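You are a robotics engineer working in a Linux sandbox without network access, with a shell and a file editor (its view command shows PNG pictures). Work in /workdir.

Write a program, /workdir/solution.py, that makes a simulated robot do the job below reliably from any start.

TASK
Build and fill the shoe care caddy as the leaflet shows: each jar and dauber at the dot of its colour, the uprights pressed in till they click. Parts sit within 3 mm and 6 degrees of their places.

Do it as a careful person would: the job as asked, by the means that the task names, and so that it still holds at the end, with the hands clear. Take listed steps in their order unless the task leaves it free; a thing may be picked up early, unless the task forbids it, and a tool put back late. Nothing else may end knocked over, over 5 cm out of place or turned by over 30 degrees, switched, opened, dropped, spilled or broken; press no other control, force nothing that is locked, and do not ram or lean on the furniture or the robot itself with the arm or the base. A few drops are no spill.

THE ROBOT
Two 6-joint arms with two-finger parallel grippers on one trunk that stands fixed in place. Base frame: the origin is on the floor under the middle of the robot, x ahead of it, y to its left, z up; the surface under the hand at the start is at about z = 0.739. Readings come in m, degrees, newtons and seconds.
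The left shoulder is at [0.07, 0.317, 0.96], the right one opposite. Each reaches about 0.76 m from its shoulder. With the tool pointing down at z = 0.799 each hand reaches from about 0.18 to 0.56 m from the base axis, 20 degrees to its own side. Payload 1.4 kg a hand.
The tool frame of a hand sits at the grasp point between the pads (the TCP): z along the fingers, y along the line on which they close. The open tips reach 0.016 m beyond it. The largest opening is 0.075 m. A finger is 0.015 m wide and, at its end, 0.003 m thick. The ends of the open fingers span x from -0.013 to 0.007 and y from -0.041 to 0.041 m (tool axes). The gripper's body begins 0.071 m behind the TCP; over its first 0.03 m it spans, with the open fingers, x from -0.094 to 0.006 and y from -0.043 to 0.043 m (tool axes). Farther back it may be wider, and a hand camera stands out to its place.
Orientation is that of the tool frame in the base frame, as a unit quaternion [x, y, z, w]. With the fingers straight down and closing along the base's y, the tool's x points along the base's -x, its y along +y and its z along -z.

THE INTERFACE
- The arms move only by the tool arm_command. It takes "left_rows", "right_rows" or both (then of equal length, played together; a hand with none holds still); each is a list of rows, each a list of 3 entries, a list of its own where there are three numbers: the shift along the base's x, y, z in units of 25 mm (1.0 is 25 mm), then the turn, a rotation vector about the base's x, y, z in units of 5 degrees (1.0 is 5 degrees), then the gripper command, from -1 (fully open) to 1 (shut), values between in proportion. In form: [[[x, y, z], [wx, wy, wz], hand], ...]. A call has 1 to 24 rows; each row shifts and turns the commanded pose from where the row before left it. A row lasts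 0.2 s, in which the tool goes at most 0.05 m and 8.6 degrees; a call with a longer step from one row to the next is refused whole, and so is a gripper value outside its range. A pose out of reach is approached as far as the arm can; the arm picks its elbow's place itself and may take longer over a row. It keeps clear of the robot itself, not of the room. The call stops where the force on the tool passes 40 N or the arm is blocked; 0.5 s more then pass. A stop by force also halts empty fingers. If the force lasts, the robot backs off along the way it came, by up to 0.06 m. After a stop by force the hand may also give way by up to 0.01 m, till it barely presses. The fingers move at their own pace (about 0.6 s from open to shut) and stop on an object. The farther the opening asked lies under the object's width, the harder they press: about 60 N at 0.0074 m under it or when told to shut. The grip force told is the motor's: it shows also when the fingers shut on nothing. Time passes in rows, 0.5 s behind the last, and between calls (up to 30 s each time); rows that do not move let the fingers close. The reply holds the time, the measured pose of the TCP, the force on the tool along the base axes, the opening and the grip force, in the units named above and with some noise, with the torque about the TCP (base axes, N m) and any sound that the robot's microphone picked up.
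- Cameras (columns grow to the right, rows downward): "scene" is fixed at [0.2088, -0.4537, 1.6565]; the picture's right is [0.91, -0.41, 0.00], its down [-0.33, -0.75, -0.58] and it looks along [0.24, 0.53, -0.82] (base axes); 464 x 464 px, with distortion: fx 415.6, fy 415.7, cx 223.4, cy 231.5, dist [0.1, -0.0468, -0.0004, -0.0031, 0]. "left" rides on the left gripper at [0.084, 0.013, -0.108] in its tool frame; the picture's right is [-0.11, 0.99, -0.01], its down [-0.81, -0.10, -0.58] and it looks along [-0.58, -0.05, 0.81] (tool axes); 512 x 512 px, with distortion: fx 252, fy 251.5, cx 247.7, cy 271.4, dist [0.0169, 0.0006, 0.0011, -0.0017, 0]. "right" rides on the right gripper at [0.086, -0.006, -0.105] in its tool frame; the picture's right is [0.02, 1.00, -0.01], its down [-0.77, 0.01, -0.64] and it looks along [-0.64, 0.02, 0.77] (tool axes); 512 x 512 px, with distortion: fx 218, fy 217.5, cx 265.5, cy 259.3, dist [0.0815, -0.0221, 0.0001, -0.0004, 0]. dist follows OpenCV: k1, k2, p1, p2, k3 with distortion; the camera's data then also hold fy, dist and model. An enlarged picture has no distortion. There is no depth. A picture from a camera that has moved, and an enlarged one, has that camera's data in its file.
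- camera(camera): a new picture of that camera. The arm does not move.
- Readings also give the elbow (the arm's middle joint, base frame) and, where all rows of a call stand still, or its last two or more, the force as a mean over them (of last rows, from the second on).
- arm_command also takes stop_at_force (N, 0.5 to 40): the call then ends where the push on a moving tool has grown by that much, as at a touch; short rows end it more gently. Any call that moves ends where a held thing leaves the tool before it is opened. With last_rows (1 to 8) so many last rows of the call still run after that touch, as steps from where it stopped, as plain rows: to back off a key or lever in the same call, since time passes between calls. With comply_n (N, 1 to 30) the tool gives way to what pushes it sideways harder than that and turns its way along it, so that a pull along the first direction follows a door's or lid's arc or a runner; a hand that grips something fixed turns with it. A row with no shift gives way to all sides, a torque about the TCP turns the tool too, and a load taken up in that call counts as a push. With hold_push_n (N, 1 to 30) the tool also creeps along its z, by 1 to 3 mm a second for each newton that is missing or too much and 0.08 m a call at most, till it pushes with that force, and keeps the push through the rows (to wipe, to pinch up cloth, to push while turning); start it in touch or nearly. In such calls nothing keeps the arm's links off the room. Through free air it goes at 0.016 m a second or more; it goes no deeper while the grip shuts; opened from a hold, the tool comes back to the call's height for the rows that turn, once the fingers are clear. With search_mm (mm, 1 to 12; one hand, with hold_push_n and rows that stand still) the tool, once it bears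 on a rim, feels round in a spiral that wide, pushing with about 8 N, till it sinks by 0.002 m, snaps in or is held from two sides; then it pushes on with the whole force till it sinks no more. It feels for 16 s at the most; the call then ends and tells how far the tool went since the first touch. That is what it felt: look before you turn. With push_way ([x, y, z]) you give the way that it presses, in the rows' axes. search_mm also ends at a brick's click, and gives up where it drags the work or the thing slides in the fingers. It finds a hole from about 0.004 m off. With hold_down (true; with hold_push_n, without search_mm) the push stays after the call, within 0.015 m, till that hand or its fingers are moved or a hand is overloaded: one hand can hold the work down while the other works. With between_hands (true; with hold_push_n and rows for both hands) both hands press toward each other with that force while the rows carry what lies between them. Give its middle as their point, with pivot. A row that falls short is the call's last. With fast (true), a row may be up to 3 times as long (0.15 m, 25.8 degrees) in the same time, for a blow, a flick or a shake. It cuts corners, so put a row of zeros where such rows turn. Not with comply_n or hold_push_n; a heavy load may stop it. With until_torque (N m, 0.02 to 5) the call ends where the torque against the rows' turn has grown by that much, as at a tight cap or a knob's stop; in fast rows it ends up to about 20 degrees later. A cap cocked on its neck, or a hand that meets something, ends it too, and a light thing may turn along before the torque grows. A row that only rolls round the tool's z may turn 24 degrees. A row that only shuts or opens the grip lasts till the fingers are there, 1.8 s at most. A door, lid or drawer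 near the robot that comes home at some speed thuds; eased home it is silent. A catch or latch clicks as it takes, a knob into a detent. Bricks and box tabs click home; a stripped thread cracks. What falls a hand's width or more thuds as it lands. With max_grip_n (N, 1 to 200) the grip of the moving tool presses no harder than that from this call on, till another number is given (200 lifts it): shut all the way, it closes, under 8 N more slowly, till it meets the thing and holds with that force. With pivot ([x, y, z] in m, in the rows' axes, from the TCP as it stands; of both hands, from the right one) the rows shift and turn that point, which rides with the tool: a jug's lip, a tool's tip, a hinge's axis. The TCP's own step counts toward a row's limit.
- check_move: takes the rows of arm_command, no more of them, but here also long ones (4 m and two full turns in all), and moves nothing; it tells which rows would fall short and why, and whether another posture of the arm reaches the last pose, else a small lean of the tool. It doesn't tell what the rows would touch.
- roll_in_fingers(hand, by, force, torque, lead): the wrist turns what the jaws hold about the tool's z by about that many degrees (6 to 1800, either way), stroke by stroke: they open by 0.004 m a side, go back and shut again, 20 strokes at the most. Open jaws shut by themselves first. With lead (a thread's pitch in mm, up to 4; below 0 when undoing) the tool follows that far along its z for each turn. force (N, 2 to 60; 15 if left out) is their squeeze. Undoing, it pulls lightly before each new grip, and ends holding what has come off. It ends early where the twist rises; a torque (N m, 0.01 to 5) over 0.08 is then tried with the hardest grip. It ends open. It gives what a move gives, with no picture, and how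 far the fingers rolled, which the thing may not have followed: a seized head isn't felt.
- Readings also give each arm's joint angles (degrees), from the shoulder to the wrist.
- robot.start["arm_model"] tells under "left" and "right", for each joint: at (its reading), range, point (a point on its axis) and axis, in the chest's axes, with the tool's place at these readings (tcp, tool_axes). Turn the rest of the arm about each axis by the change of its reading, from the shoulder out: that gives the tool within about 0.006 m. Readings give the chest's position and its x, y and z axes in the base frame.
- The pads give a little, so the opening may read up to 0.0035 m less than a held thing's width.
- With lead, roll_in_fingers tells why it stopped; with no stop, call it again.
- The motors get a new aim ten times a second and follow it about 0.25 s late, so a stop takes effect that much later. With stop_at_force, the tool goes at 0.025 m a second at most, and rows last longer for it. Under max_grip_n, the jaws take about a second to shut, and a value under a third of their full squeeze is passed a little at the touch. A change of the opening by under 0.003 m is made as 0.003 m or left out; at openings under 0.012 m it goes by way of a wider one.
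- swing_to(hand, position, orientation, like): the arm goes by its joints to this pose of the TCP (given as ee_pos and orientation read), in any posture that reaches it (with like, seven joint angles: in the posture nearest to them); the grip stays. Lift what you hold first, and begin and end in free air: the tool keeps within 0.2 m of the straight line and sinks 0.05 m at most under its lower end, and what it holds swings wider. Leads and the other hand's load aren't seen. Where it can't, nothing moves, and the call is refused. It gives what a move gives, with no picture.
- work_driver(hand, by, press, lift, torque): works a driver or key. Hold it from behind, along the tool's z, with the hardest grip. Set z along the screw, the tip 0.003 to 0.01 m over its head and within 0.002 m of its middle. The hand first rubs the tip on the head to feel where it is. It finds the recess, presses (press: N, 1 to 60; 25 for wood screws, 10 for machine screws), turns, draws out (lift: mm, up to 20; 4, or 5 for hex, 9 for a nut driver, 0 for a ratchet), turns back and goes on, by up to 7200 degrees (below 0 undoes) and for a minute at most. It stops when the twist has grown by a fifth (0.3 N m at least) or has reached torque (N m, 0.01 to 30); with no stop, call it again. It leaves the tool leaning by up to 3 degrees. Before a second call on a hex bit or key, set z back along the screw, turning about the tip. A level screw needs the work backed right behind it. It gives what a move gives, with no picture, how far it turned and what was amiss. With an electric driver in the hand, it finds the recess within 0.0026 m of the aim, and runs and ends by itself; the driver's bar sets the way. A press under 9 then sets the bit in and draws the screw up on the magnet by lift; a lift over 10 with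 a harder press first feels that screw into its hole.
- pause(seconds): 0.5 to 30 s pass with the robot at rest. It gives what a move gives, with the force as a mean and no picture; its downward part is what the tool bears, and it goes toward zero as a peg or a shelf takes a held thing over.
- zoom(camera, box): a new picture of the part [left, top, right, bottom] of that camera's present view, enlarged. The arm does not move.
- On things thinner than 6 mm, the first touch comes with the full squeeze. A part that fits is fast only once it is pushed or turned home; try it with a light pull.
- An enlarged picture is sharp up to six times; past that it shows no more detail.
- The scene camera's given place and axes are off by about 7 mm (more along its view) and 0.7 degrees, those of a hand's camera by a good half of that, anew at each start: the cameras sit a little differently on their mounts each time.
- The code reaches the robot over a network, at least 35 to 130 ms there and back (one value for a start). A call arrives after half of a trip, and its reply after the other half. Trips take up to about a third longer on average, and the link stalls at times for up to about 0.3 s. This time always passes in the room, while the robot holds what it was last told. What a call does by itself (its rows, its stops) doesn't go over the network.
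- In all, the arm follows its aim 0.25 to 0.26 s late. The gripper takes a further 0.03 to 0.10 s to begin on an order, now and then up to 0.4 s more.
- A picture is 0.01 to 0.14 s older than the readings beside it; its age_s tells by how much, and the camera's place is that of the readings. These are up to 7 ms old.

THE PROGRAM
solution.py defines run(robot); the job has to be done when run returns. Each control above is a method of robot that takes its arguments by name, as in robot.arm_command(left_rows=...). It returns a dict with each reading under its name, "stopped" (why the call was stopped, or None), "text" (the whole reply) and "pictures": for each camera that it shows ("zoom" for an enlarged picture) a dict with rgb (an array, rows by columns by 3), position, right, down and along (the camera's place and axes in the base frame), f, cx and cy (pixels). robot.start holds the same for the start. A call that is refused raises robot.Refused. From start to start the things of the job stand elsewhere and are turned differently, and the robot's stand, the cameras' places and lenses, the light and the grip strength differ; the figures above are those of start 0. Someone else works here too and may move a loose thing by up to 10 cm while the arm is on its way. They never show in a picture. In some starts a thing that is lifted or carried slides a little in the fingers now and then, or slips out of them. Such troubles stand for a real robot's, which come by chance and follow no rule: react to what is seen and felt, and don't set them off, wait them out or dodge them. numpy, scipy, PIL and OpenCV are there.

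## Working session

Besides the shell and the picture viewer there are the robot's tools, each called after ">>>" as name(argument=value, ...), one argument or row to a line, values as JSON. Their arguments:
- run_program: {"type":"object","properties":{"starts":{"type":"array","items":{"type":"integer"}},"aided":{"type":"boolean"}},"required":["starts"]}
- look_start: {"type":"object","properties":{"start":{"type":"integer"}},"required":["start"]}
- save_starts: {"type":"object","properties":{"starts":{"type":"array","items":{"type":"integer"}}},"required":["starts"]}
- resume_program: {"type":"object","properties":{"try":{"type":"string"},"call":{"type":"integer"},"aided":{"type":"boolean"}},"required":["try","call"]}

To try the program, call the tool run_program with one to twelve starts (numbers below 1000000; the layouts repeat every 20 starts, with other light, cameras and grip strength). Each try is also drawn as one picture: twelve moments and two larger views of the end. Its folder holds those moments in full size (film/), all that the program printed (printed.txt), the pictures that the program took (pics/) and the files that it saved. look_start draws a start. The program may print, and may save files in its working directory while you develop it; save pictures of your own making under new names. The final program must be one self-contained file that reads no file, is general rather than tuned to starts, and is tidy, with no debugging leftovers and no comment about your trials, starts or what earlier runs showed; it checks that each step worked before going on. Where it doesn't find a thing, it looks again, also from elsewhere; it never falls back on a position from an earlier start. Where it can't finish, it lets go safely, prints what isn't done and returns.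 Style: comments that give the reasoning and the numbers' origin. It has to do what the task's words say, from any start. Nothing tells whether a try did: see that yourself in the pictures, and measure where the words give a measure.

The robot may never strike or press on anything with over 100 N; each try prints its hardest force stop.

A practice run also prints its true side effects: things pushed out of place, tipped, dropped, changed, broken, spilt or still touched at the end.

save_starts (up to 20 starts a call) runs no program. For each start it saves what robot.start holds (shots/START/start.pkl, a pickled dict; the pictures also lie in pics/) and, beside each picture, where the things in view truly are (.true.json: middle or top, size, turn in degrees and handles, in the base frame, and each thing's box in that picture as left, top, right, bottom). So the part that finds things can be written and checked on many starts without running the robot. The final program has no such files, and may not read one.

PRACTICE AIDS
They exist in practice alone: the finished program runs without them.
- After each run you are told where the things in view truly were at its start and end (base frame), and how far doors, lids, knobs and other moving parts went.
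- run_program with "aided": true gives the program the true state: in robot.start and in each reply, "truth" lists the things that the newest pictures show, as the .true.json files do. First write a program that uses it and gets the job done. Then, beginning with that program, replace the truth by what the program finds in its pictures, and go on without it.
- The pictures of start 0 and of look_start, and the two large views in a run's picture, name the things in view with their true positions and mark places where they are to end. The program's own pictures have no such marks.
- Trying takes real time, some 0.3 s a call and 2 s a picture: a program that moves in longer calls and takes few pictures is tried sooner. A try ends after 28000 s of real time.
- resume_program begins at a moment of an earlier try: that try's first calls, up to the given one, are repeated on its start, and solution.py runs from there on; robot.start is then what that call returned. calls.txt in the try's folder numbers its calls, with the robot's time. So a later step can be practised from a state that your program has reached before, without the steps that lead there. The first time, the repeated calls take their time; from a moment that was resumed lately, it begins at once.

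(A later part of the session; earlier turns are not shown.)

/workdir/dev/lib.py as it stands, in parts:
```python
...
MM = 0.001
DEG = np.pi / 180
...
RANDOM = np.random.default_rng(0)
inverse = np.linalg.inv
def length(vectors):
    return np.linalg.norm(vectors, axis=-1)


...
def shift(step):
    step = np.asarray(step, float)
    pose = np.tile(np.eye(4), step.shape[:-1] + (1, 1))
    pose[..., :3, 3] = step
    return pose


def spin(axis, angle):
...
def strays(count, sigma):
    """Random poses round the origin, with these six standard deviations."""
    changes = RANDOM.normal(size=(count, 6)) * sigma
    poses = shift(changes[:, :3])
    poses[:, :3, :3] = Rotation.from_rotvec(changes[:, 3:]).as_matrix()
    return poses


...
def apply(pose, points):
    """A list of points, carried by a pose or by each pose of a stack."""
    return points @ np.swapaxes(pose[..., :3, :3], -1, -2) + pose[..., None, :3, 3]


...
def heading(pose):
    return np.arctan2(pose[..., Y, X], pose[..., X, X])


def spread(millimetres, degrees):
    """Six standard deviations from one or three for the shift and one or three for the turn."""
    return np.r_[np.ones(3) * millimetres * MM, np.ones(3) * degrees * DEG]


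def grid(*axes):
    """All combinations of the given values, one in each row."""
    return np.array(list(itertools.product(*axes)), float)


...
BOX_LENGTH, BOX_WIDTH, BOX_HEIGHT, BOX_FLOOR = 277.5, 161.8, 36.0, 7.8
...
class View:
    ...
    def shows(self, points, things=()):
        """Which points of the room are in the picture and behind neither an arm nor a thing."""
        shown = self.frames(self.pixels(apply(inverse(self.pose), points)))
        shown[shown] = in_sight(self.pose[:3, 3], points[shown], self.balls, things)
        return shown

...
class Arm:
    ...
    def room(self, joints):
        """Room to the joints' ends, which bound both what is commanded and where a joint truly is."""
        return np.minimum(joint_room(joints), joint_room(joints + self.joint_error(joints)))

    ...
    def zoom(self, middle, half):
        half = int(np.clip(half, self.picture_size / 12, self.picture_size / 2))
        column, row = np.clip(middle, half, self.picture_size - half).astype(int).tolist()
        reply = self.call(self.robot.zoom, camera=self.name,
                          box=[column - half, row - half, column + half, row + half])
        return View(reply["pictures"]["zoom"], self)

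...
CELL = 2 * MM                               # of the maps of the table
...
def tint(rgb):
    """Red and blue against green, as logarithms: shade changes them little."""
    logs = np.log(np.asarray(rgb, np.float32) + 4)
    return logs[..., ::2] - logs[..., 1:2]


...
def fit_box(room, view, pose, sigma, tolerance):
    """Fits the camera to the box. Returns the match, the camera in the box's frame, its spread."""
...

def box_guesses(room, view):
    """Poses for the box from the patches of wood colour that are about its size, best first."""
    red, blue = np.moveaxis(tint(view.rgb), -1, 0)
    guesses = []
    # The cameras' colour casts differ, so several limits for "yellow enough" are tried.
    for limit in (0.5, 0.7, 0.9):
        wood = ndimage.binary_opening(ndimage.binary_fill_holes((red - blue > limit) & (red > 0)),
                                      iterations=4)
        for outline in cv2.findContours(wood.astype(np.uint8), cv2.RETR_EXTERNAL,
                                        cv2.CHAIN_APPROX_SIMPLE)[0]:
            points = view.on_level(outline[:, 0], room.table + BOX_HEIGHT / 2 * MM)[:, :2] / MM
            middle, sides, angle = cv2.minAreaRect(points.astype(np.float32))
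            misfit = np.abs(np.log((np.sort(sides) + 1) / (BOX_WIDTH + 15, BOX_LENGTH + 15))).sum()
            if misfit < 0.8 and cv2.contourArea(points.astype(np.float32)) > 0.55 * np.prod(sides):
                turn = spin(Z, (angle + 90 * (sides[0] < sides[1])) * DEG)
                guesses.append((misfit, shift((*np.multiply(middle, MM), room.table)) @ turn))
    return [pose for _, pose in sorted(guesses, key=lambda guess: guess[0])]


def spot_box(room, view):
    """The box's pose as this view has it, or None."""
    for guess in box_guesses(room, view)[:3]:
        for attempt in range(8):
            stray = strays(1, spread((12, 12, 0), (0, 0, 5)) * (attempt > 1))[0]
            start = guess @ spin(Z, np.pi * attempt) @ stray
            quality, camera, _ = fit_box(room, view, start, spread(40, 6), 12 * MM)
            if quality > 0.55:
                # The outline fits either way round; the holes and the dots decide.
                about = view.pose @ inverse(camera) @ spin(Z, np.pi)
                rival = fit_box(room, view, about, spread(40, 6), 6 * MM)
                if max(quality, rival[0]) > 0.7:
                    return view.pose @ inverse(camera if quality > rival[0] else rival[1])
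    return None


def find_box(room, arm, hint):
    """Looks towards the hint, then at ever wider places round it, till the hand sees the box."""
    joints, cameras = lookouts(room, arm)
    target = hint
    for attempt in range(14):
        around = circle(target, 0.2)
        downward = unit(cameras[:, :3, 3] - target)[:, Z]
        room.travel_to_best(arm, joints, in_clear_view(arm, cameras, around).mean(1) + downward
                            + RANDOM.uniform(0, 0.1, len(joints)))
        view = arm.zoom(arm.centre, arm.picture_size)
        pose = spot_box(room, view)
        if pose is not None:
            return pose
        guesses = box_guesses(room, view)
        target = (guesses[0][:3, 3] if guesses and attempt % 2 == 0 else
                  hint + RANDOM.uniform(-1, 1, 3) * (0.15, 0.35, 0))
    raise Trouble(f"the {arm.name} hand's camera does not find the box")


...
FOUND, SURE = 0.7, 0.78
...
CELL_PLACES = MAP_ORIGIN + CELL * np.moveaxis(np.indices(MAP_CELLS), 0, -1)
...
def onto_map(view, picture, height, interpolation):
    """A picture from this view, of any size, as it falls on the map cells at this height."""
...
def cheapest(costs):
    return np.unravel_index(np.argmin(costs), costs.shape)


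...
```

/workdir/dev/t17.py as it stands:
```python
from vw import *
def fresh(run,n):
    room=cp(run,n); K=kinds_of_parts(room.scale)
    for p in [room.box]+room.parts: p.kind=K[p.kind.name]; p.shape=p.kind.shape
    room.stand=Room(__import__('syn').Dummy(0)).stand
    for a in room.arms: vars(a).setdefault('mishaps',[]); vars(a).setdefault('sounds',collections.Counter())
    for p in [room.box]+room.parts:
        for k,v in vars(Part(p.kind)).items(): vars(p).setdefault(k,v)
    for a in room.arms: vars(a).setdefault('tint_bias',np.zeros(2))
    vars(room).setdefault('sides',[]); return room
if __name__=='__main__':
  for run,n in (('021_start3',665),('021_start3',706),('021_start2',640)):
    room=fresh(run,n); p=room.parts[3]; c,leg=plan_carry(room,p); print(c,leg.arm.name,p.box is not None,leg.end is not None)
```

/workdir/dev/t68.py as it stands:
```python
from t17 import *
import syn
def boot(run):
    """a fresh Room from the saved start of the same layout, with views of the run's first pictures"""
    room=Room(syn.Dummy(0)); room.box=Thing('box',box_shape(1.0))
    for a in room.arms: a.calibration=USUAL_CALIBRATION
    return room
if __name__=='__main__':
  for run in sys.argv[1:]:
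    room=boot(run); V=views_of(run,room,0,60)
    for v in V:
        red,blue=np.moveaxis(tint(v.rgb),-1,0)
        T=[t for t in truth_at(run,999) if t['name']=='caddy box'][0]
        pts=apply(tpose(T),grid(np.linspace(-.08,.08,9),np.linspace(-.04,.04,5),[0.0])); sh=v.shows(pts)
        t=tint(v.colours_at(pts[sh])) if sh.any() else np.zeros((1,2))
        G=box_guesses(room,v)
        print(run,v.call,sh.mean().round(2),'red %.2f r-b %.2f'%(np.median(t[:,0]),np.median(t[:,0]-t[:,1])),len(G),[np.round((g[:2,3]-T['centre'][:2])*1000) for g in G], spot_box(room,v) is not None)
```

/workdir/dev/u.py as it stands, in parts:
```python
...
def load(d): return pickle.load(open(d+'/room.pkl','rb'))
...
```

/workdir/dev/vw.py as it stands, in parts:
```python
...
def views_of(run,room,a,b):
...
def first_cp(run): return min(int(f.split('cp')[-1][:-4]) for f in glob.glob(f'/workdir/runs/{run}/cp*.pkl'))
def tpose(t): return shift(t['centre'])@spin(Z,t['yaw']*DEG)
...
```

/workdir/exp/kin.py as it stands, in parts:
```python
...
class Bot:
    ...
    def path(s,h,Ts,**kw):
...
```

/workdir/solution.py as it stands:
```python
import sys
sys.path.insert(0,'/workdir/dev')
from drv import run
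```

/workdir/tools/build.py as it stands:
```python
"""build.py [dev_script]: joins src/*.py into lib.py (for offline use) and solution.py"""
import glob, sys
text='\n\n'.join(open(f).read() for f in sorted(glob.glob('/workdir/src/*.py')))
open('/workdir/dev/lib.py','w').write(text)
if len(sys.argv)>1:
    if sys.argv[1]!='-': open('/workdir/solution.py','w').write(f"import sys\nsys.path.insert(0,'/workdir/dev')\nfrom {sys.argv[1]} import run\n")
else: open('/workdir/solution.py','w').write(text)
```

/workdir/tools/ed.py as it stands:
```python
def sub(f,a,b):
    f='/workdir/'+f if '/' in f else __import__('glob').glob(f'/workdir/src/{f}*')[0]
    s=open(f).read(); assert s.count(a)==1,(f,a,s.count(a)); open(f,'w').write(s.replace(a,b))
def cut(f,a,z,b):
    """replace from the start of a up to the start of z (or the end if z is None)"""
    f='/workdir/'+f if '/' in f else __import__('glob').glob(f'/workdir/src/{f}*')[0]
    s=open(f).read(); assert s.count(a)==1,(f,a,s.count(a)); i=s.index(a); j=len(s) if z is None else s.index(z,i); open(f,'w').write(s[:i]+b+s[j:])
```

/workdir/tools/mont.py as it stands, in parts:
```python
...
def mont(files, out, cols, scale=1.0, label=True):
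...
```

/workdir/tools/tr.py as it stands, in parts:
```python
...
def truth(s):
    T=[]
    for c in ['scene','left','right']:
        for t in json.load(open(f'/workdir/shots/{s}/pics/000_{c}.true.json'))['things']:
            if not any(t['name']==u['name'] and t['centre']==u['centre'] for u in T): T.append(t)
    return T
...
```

```bash
cd /workdir && cat > tmp/e.py <<'E'
import sys; sys.path.insert(0,'tools')
from ed import *
cut('55','def box_guesses(room, view):','def spot_box(room, view):','''def box_guesses(room, view):
    """Poses for the box where wood colour fills its outline and ends there, best first."""
    red, blue = np.moveaxis(tint(view.rgb), -1, 0)
    plan = np.moveaxis(np.indices((61, 61)) - 30, 0, -1) * 3 * CELL
    found = []
    # The cameras' colour casts differ, so several limits for "yellow enough" are tried.
    for limit in (0.2, 0.35, 0.5, 0.7, 0.9):
        wood = np.float32((red - blue > limit) & (red > 0))
        wood = onto_map(view, wood, room.table + BOX_HEIGHT * MM, cv2.INTER_LINEAR)[::3, ::3]
        for turn in spin(Z, np.arange(0, 180, 5) * DEG):
            away = (np.abs(plan @ turn[:2, :2]) / MM - np.divide((BOX_LENGTH, BOX_WIDTH), 2)).max(-1)
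            inside, around = away < 0, (away > 10) & (away < 30)
            scores = cv2.filter2D(wood, -1, inside / inside.sum() - around / around.sum())
            best = cheapest(-scores)
            found.append((scores[best], shift((*CELL_PLACES[::3, ::3][best], room.table)) @ turn))
    guesses = []
    for score, pose in sorted(found, key=lambda guess: -guess[0]):
        if score > 0.4 and all(length((pose - other)[:3, 3]) > 0.02 for other in guesses):
            guesses.append(pose)
    return guesses


''')
E
python tmp/e.py; grep -n "def cheapest" -A4 src/*.py; python tools/build.py - ; cd dev; time python t68.py 042_start69 042_start76
```

```text
src/65_plan.py:85:def cheapest(costs):
src/65_plan.py-86-    return np.unravel_index(np.argmin(costs), costs.shape)
src/65_plan.py-87-
src/65_plan.py-88-
src/65_plan.py-89-def free_space(room, but):
042_start69 6 1.0 red 0.17 r-b 0.45 7 [array([  6., -28.]), array([72.,  8.]), array([ -6., -10.]), array([-18., -28.]), array([-36., -58.]), array([-24., -94.]), array([ 18., -64.])] True
042_start69 8 0.89 red 0.18 r-b 0.46 7 [array([ 18., -28.]), array([  6., -46.]), array([72., -4.]), array([  6., -10.]), array([-18., -58.]), array([-42., -52.]), array([-12.,   8.])] True
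042_start69 11 0.82 red 0.19 r-b 0.49 8 [array([ 12., -22.]), array([-30., -34.]), array([ -6., -46.]), array([ 36., -88.]), array([  12., -508.]), array([-48., -46.]), array([-30., -70.]), array([ 36., -58.])] True
042_start69 14 1.0 red 0.17 r-b 0.45 10 [array([-12., -34.]), array([54.,  2.]), array([-24., -16.]), array([ -42., -526.]), array([-36., -34.]), array([ -18., -562.]), array([ -18., -526.]), array([-54., -64.]), array([  0., -70.]), array([ 12., -94.])] True
042_start69 17 0.82 red 0.19 r-b 0.48 9 [array([ 12., -22.]), array([-24., -34.]), array([ -6., -46.]), array([ 36., -88.]), array([-48., -46.]), array([  12., -508.]), array([  0., -76.]), array([-42., -70.]), array([ 36., -58.])] True
042_start69 20 1.0 red 0.18 r-b 0.47 5 [array([ -6., -34.]), array([-24., -16.]), array([ 60., -10.]), array([-30., -40.]), array([60., 14.])] True
042_start69 23 0.82 red 0.18 r-b 0.48 8 [array([ 12., -22.]), array([-24., -40.]), array([ 36., -88.]), array([-48., -40.]), array([  12., -514.]), array([  0., -58.]), array([-30., -64.]), array([ 48., -70.])] True
042_start69 26 1.0 red 0.17 r-b 0.46 6 [array([ -6., -40.]), array([-24., -28.]), array([ 54., -22.]), array([ 24., -34.]), array([ 18., -94.]), array([ 24., -64.])] True
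042_start69 28 0.33 red 0.17 r-b 0.45 8 [array([-42., -88.]), array([ -36., -112.]), array([   0., -106.]), array([-66., -82.]), array([-42., -58.]), array([-24., -70.]), array([-12., -46.]), array([ -78., -100.])] False
042_start69 31 1.0 red 0.18 r-b 0.45 9 [array([ 24., -16.]), array([18.,  8.]), array([84., 14.]), array([  6., -28.]), array([ 18., -58.]), array([96., 38.]), array([144., 260.]), array([48.,  8.]), array([ 66., -40.])] True
042_start69 34 0.36 red 0.18 r-b 0.47 7 [array([72., 20.]), array([108.,  62.]), array([132.,  26.]), array([90., 44.]), array([ 66., 164.]), array([156.,  32.]), array([96., 14.])] False
042_start69 36 1.0 red 0.17 r-b 0.44 7 [array([ 24., -16.]), array([90., 20.]), array([0., 8.]), array([168., 236.]), array([12., 56.]), array([-24., -58.]), array([-12., -76.])] True
042_start69 39 0.04 red 0.18 r-b 0.46 7 [array([  6., -10.]), array([ 72., -40.]), array([126., 224.]), array([54., 20.]), array([ 48., 182.]), array([114.,  38.]), array([90., 92.])] True
042_start69 41 1.0 red 0.18 r-b 0.45 6 [array([ -6., -40.]), array([-24., -22.]), array([ 54., -22.]), array([  18., -100.]), array([ 24., -64.]), array([ 30., -34.])] True
042_start69 47 1.0 red 0.18 r-b 0.46 11 [array([ 18., -16.]), array([90., 14.]), array([0., 2.]), array([ -6., -22.]), array([-12., -46.]), array([144., 248.]), array([162., 260.]), array([-12., -88.]), array([78., -4.]), array([ 6., 50.]), array([-36., -52.])] True
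042_start69 49 1.0 red 0.20 r-b 0.50 8 [array([ 12., -28.]), array([78.,  2.]), array([-12., -16.]), array([ -6., -40.]), array([156., 254.]), array([-42., -58.]), array([-36., -82.]), array([138., 242.])] True
042_start69 51 1.0 red 0.20 r-b 0.52 8 [array([-12., -28.]), array([66.,  2.]), array([ 12., -34.]), array([156., 224.]), array([  0., -58.]), array([-36., -82.]), array([-18., -70.]), array([132., 218.])] True
042_start69 54 1.0 red 0.18 r-b 0.46 7 [array([ 18., -28.]), array([90.,  2.]), array([ 0., -4.]), array([ -6., -28.]), array([96., 26.]), array([-12., -52.]), array([-30., -88.])] True
042_start69 57 1.0 red 0.20 r-b 0.50 7 [array([ 12., -28.]), array([72.,  2.]), array([-12., -10.]), array([-12., -34.]), array([144., 248.]), array([-48., -58.]), array([-36., -88.])] True
042_start69 58 1.0 red 0.20 r-b 0.51 7 [array([ 12., -28.]), array([78., -4.]), array([ -6., -16.]), array([ -6., -46.]), array([150., 248.]), array([-48., -58.]), array([-36., -82.])] True
042_start76 6 1.0 red 0.25 r-b 0.64 11 [array([ 7., -6.]), array([121., 198.]), array([-11., -18.]), array([ 97., -24.]), array([139.,  30.]), array([ 145., -654.]), array([127., -24.]), array([ 139., -678.]), array([-53.,  -6.]), array([ 319., -222.]), array([151.,  12.])] True
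042_start76 9 0.89 red 0.26 r-b 0.64 12 [array([ 43., -42.]), array([-17., -30.]), array([ 67., -48.]), array([115.,   6.]), array([ -5., -54.]), array([ 85., 222.]), array([ 19., -60.]), array([109., -48.]), array([ 55., 222.]), array([-47., -42.]), array([115., -90.]), array([-47.,  24.])] True
042_start76 11 0.13 red 0.26 r-b 0.67 10 [array([ 457., -180.]), array([ 439., -198.]), array([ 421., -186.]), array([121.,  24.]), array([139.,  12.]), array([181.,  12.]), array([ 61., 156.]), array([163.,   0.]), array([139., -12.]), array([163., -24.])] False
042_start76 13 0.36 red 0.26 r-b 0.67 7 [array([ 37., 126.]), array([ 67., -36.]), array([109., 162.]), array([  7., 126.]), array([ 457., -252.]), array([127., 144.]), array([ 403., -234.])] False
042_start76 16 0.96 red 0.25 r-b 0.64 11 [array([ 73., -12.]), array([ 97., -18.]), array([ 49., -18.]), array([139.,  30.]), array([121., -24.]), array([13.,  0.]), array([109., 234.]), array([  1., -18.]), array([ 85., 246.]), array([163.,  42.]), array([157.,  18.])] False
042_start76 18 1.0 red 0.24 r-b 0.64 10 [array([7., 0.]), array([-11., -12.]), array([133.,  30.]), array([ 91., -12.]), array([ 97., 252.]), array([145.,   6.]), array([127., -12.]), array([-47., -18.]), array([-59.,   0.]), array([169.,  12.])] True
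042_start76 20 1.0 red 0.26 r-b 0.64 8 [array([  1., -12.]), array([127., 198.]), array([-17., -24.]), array([ 91., -30.]), array([139.,  24.]), array([127., -30.]), array([157.,   6.]), array([-53., -12.])] True
042_start76 22 1.0 red 0.24 r-b 0.64 10 [array([ 7., -6.]), array([ 97., -18.]), array([-23., -18.]), array([109., 216.]), array([-47., -42.]), array([133., -18.]), array([157.,  48.]), array([-71., -30.]), array([-53.,   0.]), array([-29.,  42.])] True
042_start76 25 1.0 red 0.26 r-b 0.66 11 [array([ -5., -36.]), array([-29., -48.]), array([ 79., -48.]), array([115.,   0.]), array([ 73., 228.]), array([-59., -66.]), array([ 457., -240.]), array([103., -48.]), array([-83., -54.]), array([-41.,  30.]), array([-77., -30.])] True
042_start76 27 1.0 red 0.25 r-b 0.64 10 [array([-11., -36.]), array([-29., -48.]), array([ 73., -48.]), array([115.,   0.]), array([-53.,  24.]), array([-71.,   6.]), array([109., -48.]), array([ 385., -228.]), array([-83., -42.]), array([151., -18.])] True
042_start76 30 1.0 red 0.24 r-b 0.64 9 [array([ 7., -6.]), array([133.,  30.]), array([ 91., -12.]), array([-17., -12.]), array([ 97., 252.]), array([127., -12.]), array([145.,   6.]), array([169.,  12.]), array([-53.,   0.])] True
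042_start76 33 1.0 red 0.25 r-b 0.64 9 [array([ -5., -36.]), array([-29., -48.]), array([ 79., -48.]), array([115.,   0.]), array([ 73., 228.]), array([-59., -66.]), array([103., -48.]), array([ 457., -240.]), array([-71., -36.])] True
042_start76 36 1.0 red 0.25 r-b 0.64 9 [array([ 19., -18.]), array([ 91., -30.]), array([ 97., 234.]), array([  1., -30.]), array([-23.,  36.]), array([-41., -42.]), array([121., -24.]), array([391., -96.]), array([-53., -24.])] True
042_start76 39 0.89 red 0.26 r-b 0.65 13 [array([ 43., -42.]), array([-17., -30.]), array([ 67., -48.]), array([115.,   6.]), array([ -5., -54.]), array([ 85., 222.]), array([ 19., -60.]), array([103., -48.]), array([ 55., 222.]), array([-41., -42.]), array([-65., -36.]), array([115., -90.]), array([-47.,  24.])] True
042_start76 44 1.0 red 0.26 r-b 0.66 12 [array([  7., -12.]), array([133., 156.]), array([133., -12.]), array([ 79., -42.]), array([-17., -12.]), array([-41.,  12.]), array([91.,  0.]), array([ 1., 12.]), array([-17.,  30.]), array([ -65., -504.]), array([127., -42.]), array([-257.,   24.])] True
042_start76 46 0.0 red 0.00 r-b 0.00 5 [array([133., -78.]), array([ 91., -66.]), array([115., -66.]), array([127., -48.]), array([133., -24.])] False
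042_start76 49 1.0 red 0.26 r-b 0.67 13 [array([  1., -24.]), array([ 427., -192.]), array([ 457., -186.]), array([-23., -30.]), array([ 403., -186.]), array([139.,   6.]), array([163.,  -6.]), array([ -65., -282.]), array([-59., -24.]), array([145., -84.]), array([ 91., 240.]), array([ 73., -36.]), array([133., -54.])] False
042_start76 51 0.0 red 0.00 r-b 0.00 0 [] False
042_start76 53 0.91 red 0.25 r-b 0.66 12 [array([ 55., -24.]), array([ 73., -36.]), array([ 43., -48.]), array([ 31., -30.]), array([13., 18.]), array([ 91., 228.]), array([-11., -36.]), array([121., -36.]), array([-23., -54.]), array([-5., 36.]), array([127.,  24.]), array([127., -78.])] True
042_start76 56 0.04 red 0.26 r-b 0.66 11 [array([ 73., -36.]), array([133.,   0.]), array([121., -54.]), array([139., -24.]), array([ 97., -42.]), array([121., -90.]), array([115., -18.]), array([ 85., -12.]), array([109., -72.]), array([ 403., -234.]), array([133., -72.])] False
042_start76 59 1.0 red 0.25 r-b 0.64 7 [array([7., 0.]), array([-11., -12.]), array([ 85., -12.]), array([127.,  42.]), array([121., -12.]), array([-35.,  54.]), array([-53.,   6.])] True
real	0m44.289s
user	0m43.970s
sys	0m0.319s
```

```bash
cd /workdir/dev && cat > t69.py <<'E'
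from t68 import *
import time
for d in sorted(glob.glob('/workdir/runs/0[34]*')):
    run=d[14:]
    if run[:3] not in('033','041','042','034','035','036','037'): continue
    try: room=boot(run); V=views_of(run,room,0,12)
    except Exception as e: print(run,'skip',e); continue
    if not V: continue
    v=V[0]; T=[t for k,L in pickle.load(open(d+'/truth.pkl','rb')) for t in L if t['name']=='caddy box'][0]
    t0=time.time(); p=spot_box(room,v)
    print(run,v.call,None if p is None else (np.round((p[:2,3]-T['centre'][:2])*1000),round((heading(p)/DEG-T['yaw']+180)%360-180)),'%.1fs'%(time.time()-t0))
E
python t69.py
```

```text
033_start40 6 (array([6., 2.]), -2) 0.5s
033_start41 6 None 1.4s
033_start42 6 (array([-22.,  -6.]), 1) 0.5s
033_start43 6 (array([-11., -38.]), -180) 0.4s
033_start44 6 (array([-33.,  38.]), 3) 0.5s
033_start45 6 (array([ 6., -6.]), 2) 0.4s
033_start46 6 (array([-33.,  12.]), -1) 0.4s
033_start47 6 (array([ 8., -3.]), -3) 0.4s
033_start48 6 (array([-23.,   2.]), 1) 0.5s
033_start49 6 (array([  4., -23.]), -1) 0.4s
034_start44 6 (array([-33.,  37.]), 3) 0.4s
035_start60 6 (array([-6.,  2.]), -2) 0.5s
035_start61 6 None 1.0s
036_start60 6 (array([-6.,  3.]), -2) 0.5s
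036_start61 6 None 1.1s
037_start61 skip [Errno 2] No such file or directory: '/workdir/runs/037_start61/moves.pkl'
041_start63 6 (array([ -6., -29.]), -179) 0.5s
041_start64 6 (array([-47.,   7.]), 3) 0.5s
041_start68 6 (array([-12.,   2.]), 2) 0.5s
041_start70 6 (array([-34.,  13.]), 1) 0.5s
041_start71 6 (array([ 10., -22.]), -1) 0.5s
041_start72 6 (array([-45.,  19.]), -2) 0.5s
041_start73 6 (array([ 42., -26.]), -2) 0.5s
041_start74 6 (array([-9.,  1.]), 1) 0.4s
041_start75 6 (array([ 6., -0.]), -4) 0.4s
041_start85 6 (array([  4., -20.]), 1) 0.4s
042_start66 6 (array([-23.,  10.]), -1) 0.5s
042_start67 6 (array([-4., 17.]), -3) 0.4s
042_start69 6 (array([  5., -16.]), -1) 0.4s
042_start76 6 (array([ 5., -5.]), 1) 0.4s
042_start77 6 None 1.1s
042_start78 6 (array([ -7., -15.]), -1) 0.4s
042_start79 6 None 1.3s
042_start80 6 (array([-3.,  6.]), -2) 0.5s
042_start82 6 (array([-3., -5.]), 1) 0.5s
042_start92 6 (array([-63.,  25.]), -2) 0.4s
```

```bash
cd /workdir/dev && cat > t70.py <<'E'
from t68 import *
for run in ('041_start63','033_start43'):
    room=boot(run); v=views_of(run,room,0,12)[0]; print(heading(spot_box(room,v))/DEG, heading(cp(run,first_cp(run)).box.pose)/DEG)
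for run in ('033_start41','042_start77','042_start79'):
    room=boot(run); print(run,[(v.call,spot_box(room,v) is not None) for v in views_of(run,room,0,22)])
E
python t70.py; cd ..; python - <<'E'
import sys,glob,cv2
sys.path.insert(0,'/workdir/tools'); from mont import mont
mont([cv2.imread(sorted(glob.glob(f'/workdir/runs/{r}/pics/*zoom.png'))[0]) for r in ('033_start41','042_start77','042_start79')],'/workdir/tmp/a.png',3,.7)
E
```

```text
83.70605946540883 -97.0690719777936
83.00649730696911 -97.13550639735611
033_start41 [(6, False), (9, False), (11, True), (12, True), (13, True), (14, False), (17, True), (18, False), (19, True), (22, True)]
042_start77 [(6, False), (9, False), (10, True), (11, False), (12, False), (15, True), (16, False), (17, True), (19, True), (20, False), (21, True)]
042_start79 [(6, False), (9, True), (10, True), (11, False), (12, True), (15, True), (16, True), (17, False), (20, True), (21, False), (22, True)]
```

View /workdir/tmp/a.png

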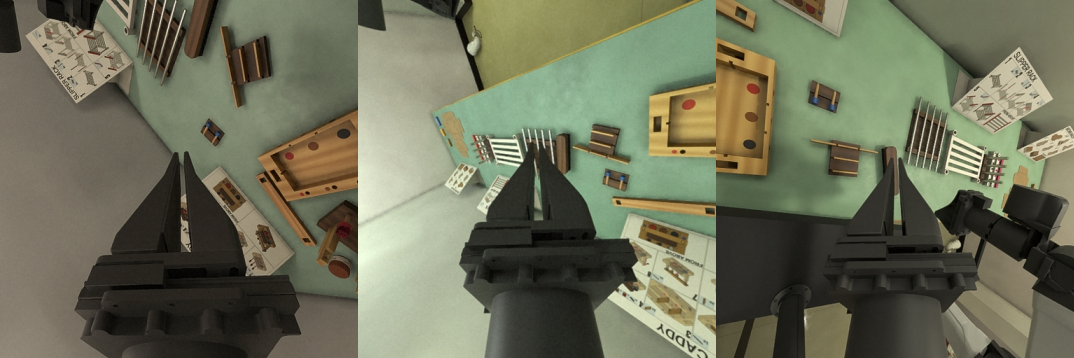

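```bash
cd /workdir/dev && cat > t70.py <<'E'
from t68 import *
fb=lib.fit_box
def spy(room,view,pose,sigma,tol):
    r=fb(room,view,pose,sigma,tol); print('   %.2f %d'%(r[0],heading(view.pose@inverse(r[1]))/DEG),end=''); return r
lib.fit_box=spy
for d in sorted(glob.glob('/workdir/runs/0[34]*')):
    run=d[14:]
    if run[:3] not in('033','041','042'): continue
    room=boot(run); v=views_of(run,room,0,12)[0]; print(run,end=''); lib.spot_box(room,v); print()
E
python t70.py; grep -n "def box_shape" -A32 ../src/25_kit.py; cd ..;  tools/P 041_start63 1.5 1 7
```

```text
033_start40   0.55 3   0.91 -176   0.53 3
033_start41   0.43 168   0.48 -12   0.46 167   0.57 -12   0.45 167   0.37 173   0.34 -3   0.48 167   0.59 -12   0.47 167   0.32 5   0.31 -173   0.34 11   0.32 -178   0.30 12   0.30 -165   0.31 12   0.29 -171   0.30 24   0.28 -154   0.30 18   0.29 -154   0.32 32   0.25 -154   0.28 32   0.29 -164
033_start42   0.59 141   0.92 -37
033_start43   0.71 83   0.65 -97
033_start44   0.87 91   0.62 -88
033_start45   0.90 104   0.65 -75
033_start46   0.87 3   0.58 -176
033_start47   0.63 170   0.86 -9
033_start48   0.57 95   0.58 -85   0.73 -87   0.57 91
033_start49   0.88 63   0.62 -116
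041_start63   0.72 83   0.66 -96
041_start64   0.92 91   0.65 -88
041_start68   0.52 92   0.83 -86   0.54 92
041_start70   0.89 86   0.60 -92
041_start71   0.48 56   0.85 -122   0.61 57
041_start72   0.63 44   0.61 -136   0.84 -135   0.59 45
041_start73   0.67 36   0.66 -143   0.88 -143   0.64 36
041_start74   0.63 73   0.74 -106
041_start75   0.88 71   0.62 -108
041_start85   0.89 104   0.62 -75
042_start66   0.87 3   0.61 -176
042_start67   0.65 170   0.74 -9
042_start69   0.89 62   0.70 -117
042_start76   0.87 171   0.57 -8
042_start77   0.27 141   0.24 -35   0.27 147   0.22 -31   0.25 146   0.26 -36   0.29 156   0.22 -32   0.42 122   0.39 -58   0.42 120   0.41 -57   0.30 123   0.39 -55   0.38 126   0.40 -76   0.36 49   0.43 -131   0.44 49   0.45 -124   0.38 60   0.41 -129   0.39 48   0.42 -136
042_start78   0.90 105   0.67 -74
042_start79   0.35 176   0.36 -4   0.20 166   0.30 -2   0.52 -174   0.32 -8   0.30 173   0.28 -8   0.24 1   0.27 -175   0.31 13   0.22 170   0.23 -4   0.23 -179   0.23 -9   0.35 -170   0.53 92   0.54 -90   0.47 82   0.49 -86   0.47 82   0.61 -89   0.60 91   0.62 88   0.59 -91   0.48 -92
042_start80   0.48 3   0.92 -175   0.55 4
042_start82   0.55 142   0.89 -37   0.55 142
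042_start92   0.66 44   0.71 -136
14:def box_shape(scale):
15-    inside = (BOX_FLOOR, BOX_HEIGHT)
16-    hollows = [(-98.7, 98.7, -70.9, 55.1, *inside),
17-               (-103.55, 103.55, SPINE_Y - 3.15, SPINE_Y + 3.15, *inside)]
18-    for side in (-1, 1):
19-        hollows += [(side * SHORT_X - 3.15, side * SHORT_X + 3.15, -75.7, -70.9, *inside),
20-                    (side * MORTISE_X - 8.3, side * MORTISE_X + 8.3,
21-                     SPINE_Y - 20.4, SPINE_Y + 20.4, *inside)]
22-    body = (-BOX_LENGTH / 2, BOX_LENGTH / 2, -BOX_WIDTH / 2, BOX_WIDTH / 2, 0, BOX_HEIGHT)
23-    marks = [mark for x in DOT_X for mark in (
24-        ring((x, DAUBER_Y, BOX_HEIGHT), 5.3),
25-        ring((x + SMALL_DOT_OFFSET, DAUBER_Y, BOX_HEIGHT), 5.2),
26-        ring((x, JAR_Y, BOX_FLOOR), 11.65))]
27-    wood = blocks([body], hollows)
28-    # The contact shadow blurs the edges that lie on the table, so they are left out.
29-    wood.edges = wood.edges[wood.edges[:, :2, Z].any(1)]
30-    return Shape(scale, wood, *marks)
31-
32-
33-DIVIDER_THICKNESS, DIVIDER_HEIGHT = 4.7, 28.0
34-SHORT_SLOT_Y = 29.2                 # the slot of a short divider, from its middle
35-SHOULDER, PEG_HOLE, UPRIGHT_HEIGHT = 114.7, 136.2, 149.9
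36-BAR_WIDTH, BAR_THICKNESS = 35.8, 16.0
37-PEG_SHAFT = 41.1
38-PEG_TIP_Y = 21.7                    # beyond the spine; the head is then 1.5 mm short of the bar
39-RACK_FLOOR = 4.7                    # parts in a rack stand this far above the table
40-CREAMS = ("red", "brown", "black")
41-ON_FACE, ON_SIDE, UPSIDE_DOWN = spin(Y, 90 * DEG), spin(X, 90 * DEG), spin(X, 180 * DEG)
42-END_FOR_END = spin(Z, 180 * DEG)
43-FLIPS = np.array([np.eye(4), UPSIDE_DOWN, END_FOR_END, UPSIDE_DOWN @ END_FOR_END])
44-
45-
46-def plank(along_x, along_y, low, high, x=0.0, y=0.0):
```

View /workdir/tmp/a.png

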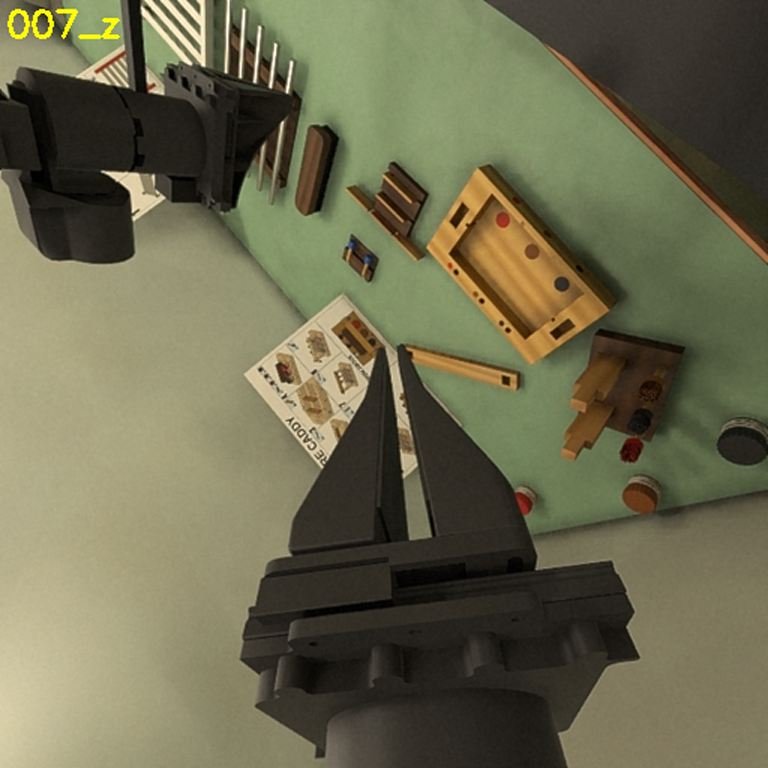

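```bash
cd /workdir && cat > tmp/e.py <<'E'
import sys; sys.path.insert(0,'tools')
from ed import *
cut('55','def spot_box(room, view):','def find_box(','''def spot_box(room, view):
    """The box's pose as this view has it, or None."""
    for pose in box_guesses(room, view)[:3]:
        # The outline fits either way round, to about 0.6; the holes and the dots add 0.2 to one way.
        quality, rival = 0, 0
        for attempt in range(20):
            turned = attempt % 2
            stray = strays(1, spread((8, 8, 0), (0, 0, 3)) * (attempt > 1))[0]
            found, camera, _ = fit_box(room, view, pose @ spin(Z, np.pi * turned) @ stray, spread(40, 6),
                                       RANDOM.uniform(4, 12) * MM)
            if turned:
                rival = max(rival, found) if found < quality else quality
            if found > quality:
                quality, pose = found, view.pose @ inverse(camera)
        if quality > max(FOUND, rival + 0.1):
            return pose
    return None


''')
E
python tmp/e.py; python tools/build.py - ; cd dev; cat > t69.py <<'E'
from t68 import *
import time
for d in sorted(glob.glob('/workdir/runs/0[34]*')):
    run=d[14:]
    if run[:3] not in('033','041','042'): continue
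    room=boot(run); V=views_of(run,room,0,30)
    T=[t for k,L in pickle.load(open(d+'/truth.pkl','rb')) for t in L if t['name']=='caddy box'][0]
    out=[]
    for v in V[:8]:
        p=spot_box(room,v); sh=v.shows(apply(tpose(T),grid(np.linspace(-.13,.13,9),np.linspace(-.08,.08,5),[0.0]))).mean()
        out.append('(%.1f)'%sh+('-' if p is None else '%d/%d'%(length(p[:2,3]-T['centre'][:2])*1000,round((heading(p)/DEG-T['yaw']+180)%360-180))))
    print(run,*out)
E
time python t69.py
```

```text
033_start40 (0.9)6/-2 (0.9)6/-2 (0.0)- (0.9)6/-2 (1.0)3/-2 (1.0)3/-2 (0.0)- (1.0)9/-2
033_start41 (0.9)41/-1 (0.0)- (0.9)29/-2 (0.9)29/-2 (0.8)28/-2 (0.2)- (1.0)32/-1 (0.7)-
033_start42 (1.0)22/1 (1.0)22/1 (0.9)18/2 (0.9)19/2 (0.9)19/2 (0.0)- (1.0)13/2 (0.4)-
033_start43 (1.0)40/0 (1.0)39/0 (0.0)- (1.0)39/0 (0.9)25/1 (0.9)25/1 (0.7)25/1 (1.0)30/0
033_start44 (1.0)50/3 (1.0)48/3 (1.0)49/3 (0.3)- (1.0)50/2 (0.0)- (1.0)50/2 (1.0)44/4
033_start45 (1.0)8/2 (1.0)8/2 (0.0)- (1.0)8/2 (1.0)24/2 (1.0)24/2 (0.0)- (1.0)13/2
033_start46 (1.0)34/-1 (1.0)34/-1 (0.0)- (1.0)34/-1 (1.0)16/-1 (0.8)16/-1 (1.0)16/-1 (1.0)17/-1
033_start47 (1.0)8/-3 (1.0)9/-3 (1.0)9/-3 (0.4)9/-2 (1.0)6/-3 (0.6)- (0.8)6/-3 (1.0)9/-3
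033_start48 (1.0)19/2 (1.0)13/2 (1.0)24/2 (1.0)11/3 (1.0)26/1 (1.0)- (0.0)- (0.5)-
033_start49 (1.0)23/-1 (1.0)23/-1 (0.2)23/-1 (1.0)23/-1 (0.9)23/-1 (1.0)23/-1 (0.0)- (1.0)16/-1
041_start63 (1.0)32/0 (1.0)32/0 (0.0)- (1.0)32/0 (1.0)24/1 (0.6)- (0.7)24/1 (1.0)31/2
041_start64 (1.0)47/3 (1.0)47/3 (0.2)- (1.0)47/3 (1.0)36/2 (1.0)36/2 (0.3)- (1.0)53/2
041_start68 (0.8)12/2 (1.0)7/2 (1.0)7/2 (1.0)6/2 (0.0)- (1.0)17/2 (0.5)- (1.0)17/2
041_start70 (1.0)36/1 (1.0)36/1 (0.0)- (1.0)36/1 (1.0)17/1 (0.1)- (1.0)17/1 (1.0)22/1
041_start71 (1.0)23/-1 (1.0)23/-1 (0.1)- (1.0)23/-1 (1.0)34/0 (0.4)- (1.0)33/0 (1.0)27/-1
041_start72 (1.0)48/-2 (1.0)48/-2 (1.0)48/-2 (0.9)48/-2 (1.0)19/-1 (0.6)19/-1 (1.0)19/-1 (1.0)40/-1
041_start73 (1.0)49/-2 (1.0)49/-2 (0.4)48/-2 (1.0)49/-2 (1.0)27/-1 (1.0)27/-1 (0.0)- (1.0)30/-2
041_start74 (1.0)6/0 (1.0)17/0 (1.0)16/-1 (1.0)17/-1 (0.4)- (1.0)3/0 (0.3)- (1.0)3/0
041_start75 (1.0)5/-4 (1.0)6/-4 (1.0)6/-4 (0.1)- (1.0)6/-3 (1.0)6/-3 (0.6)6/-3 (1.0)11/-3
041_start85 (1.0)20/1 (1.0)21/1 (1.0)21/1 (0.0)- (1.0)12/1 (0.0)- (1.0)12/1 (1.0)15/2
042_start66 (1.0)25/-1 (1.0)25/-1 (0.4)- (1.0)25/-1 (1.0)27/-1 (1.0)27/-1 (0.0)- (1.0)25/-1
042_start67 (1.0)13/-2 (1.0)- (1.0)13/-2 (0.0)- (1.0)12/-3 (0.9)12/-3 (0.5)- (1.0)13/-2
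042_start69 (1.0)16/-1 (0.8)20/-1 (0.7)21/0 (1.0)26/-1 (0.7)21/0 (1.0)32/-1 (0.7)22/0 (0.8)31/-1
042_start76 (1.0)7/1 (0.9)28/0 (0.3)- (0.4)- (0.8)- (1.0)5/1 (1.0)8/1 (1.0)7/1
042_start77 (0.6)- (0.6)- (0.6)30/4 (0.6)- (0.0)- (1.0)15/5 (0.6)- (0.9)-
042_start78 (1.0)16/-1 (1.0)16/-1 (0.0)- (1.0)16/-1 (1.0)16/0 (1.0)17/0 (0.1)- (1.0)8/0
042_start79 (0.6)10/-3 (1.0)6/-3 (1.0)6/-3 (0.0)- (1.0)6/-3 (1.0)12/-3 (1.0)12/-3 (0.0)-
042_start80 (0.9)6/-2 (0.9)7/-2 (0.0)- (0.8)6/-2 (1.0)4/-2 (1.0)4/-2 (0.0)- (1.0)16/-2
042_start82 (1.0)5/1 (1.0)5/1 (0.0)- (1.0)5/1 (1.0)15/1 (1.0)15/1 (0.0)- (1.0)10/1
042_start92 (1.0)55/-2 (1.0)42/-2 (1.0)42/-2 (1.0)42/-2 (0.0)- (1.0)44/-2 (0.9)44/-2 (1.0)44/-2
real	6m26.868s
user	6m25.892s
sys	0m0.871s
```

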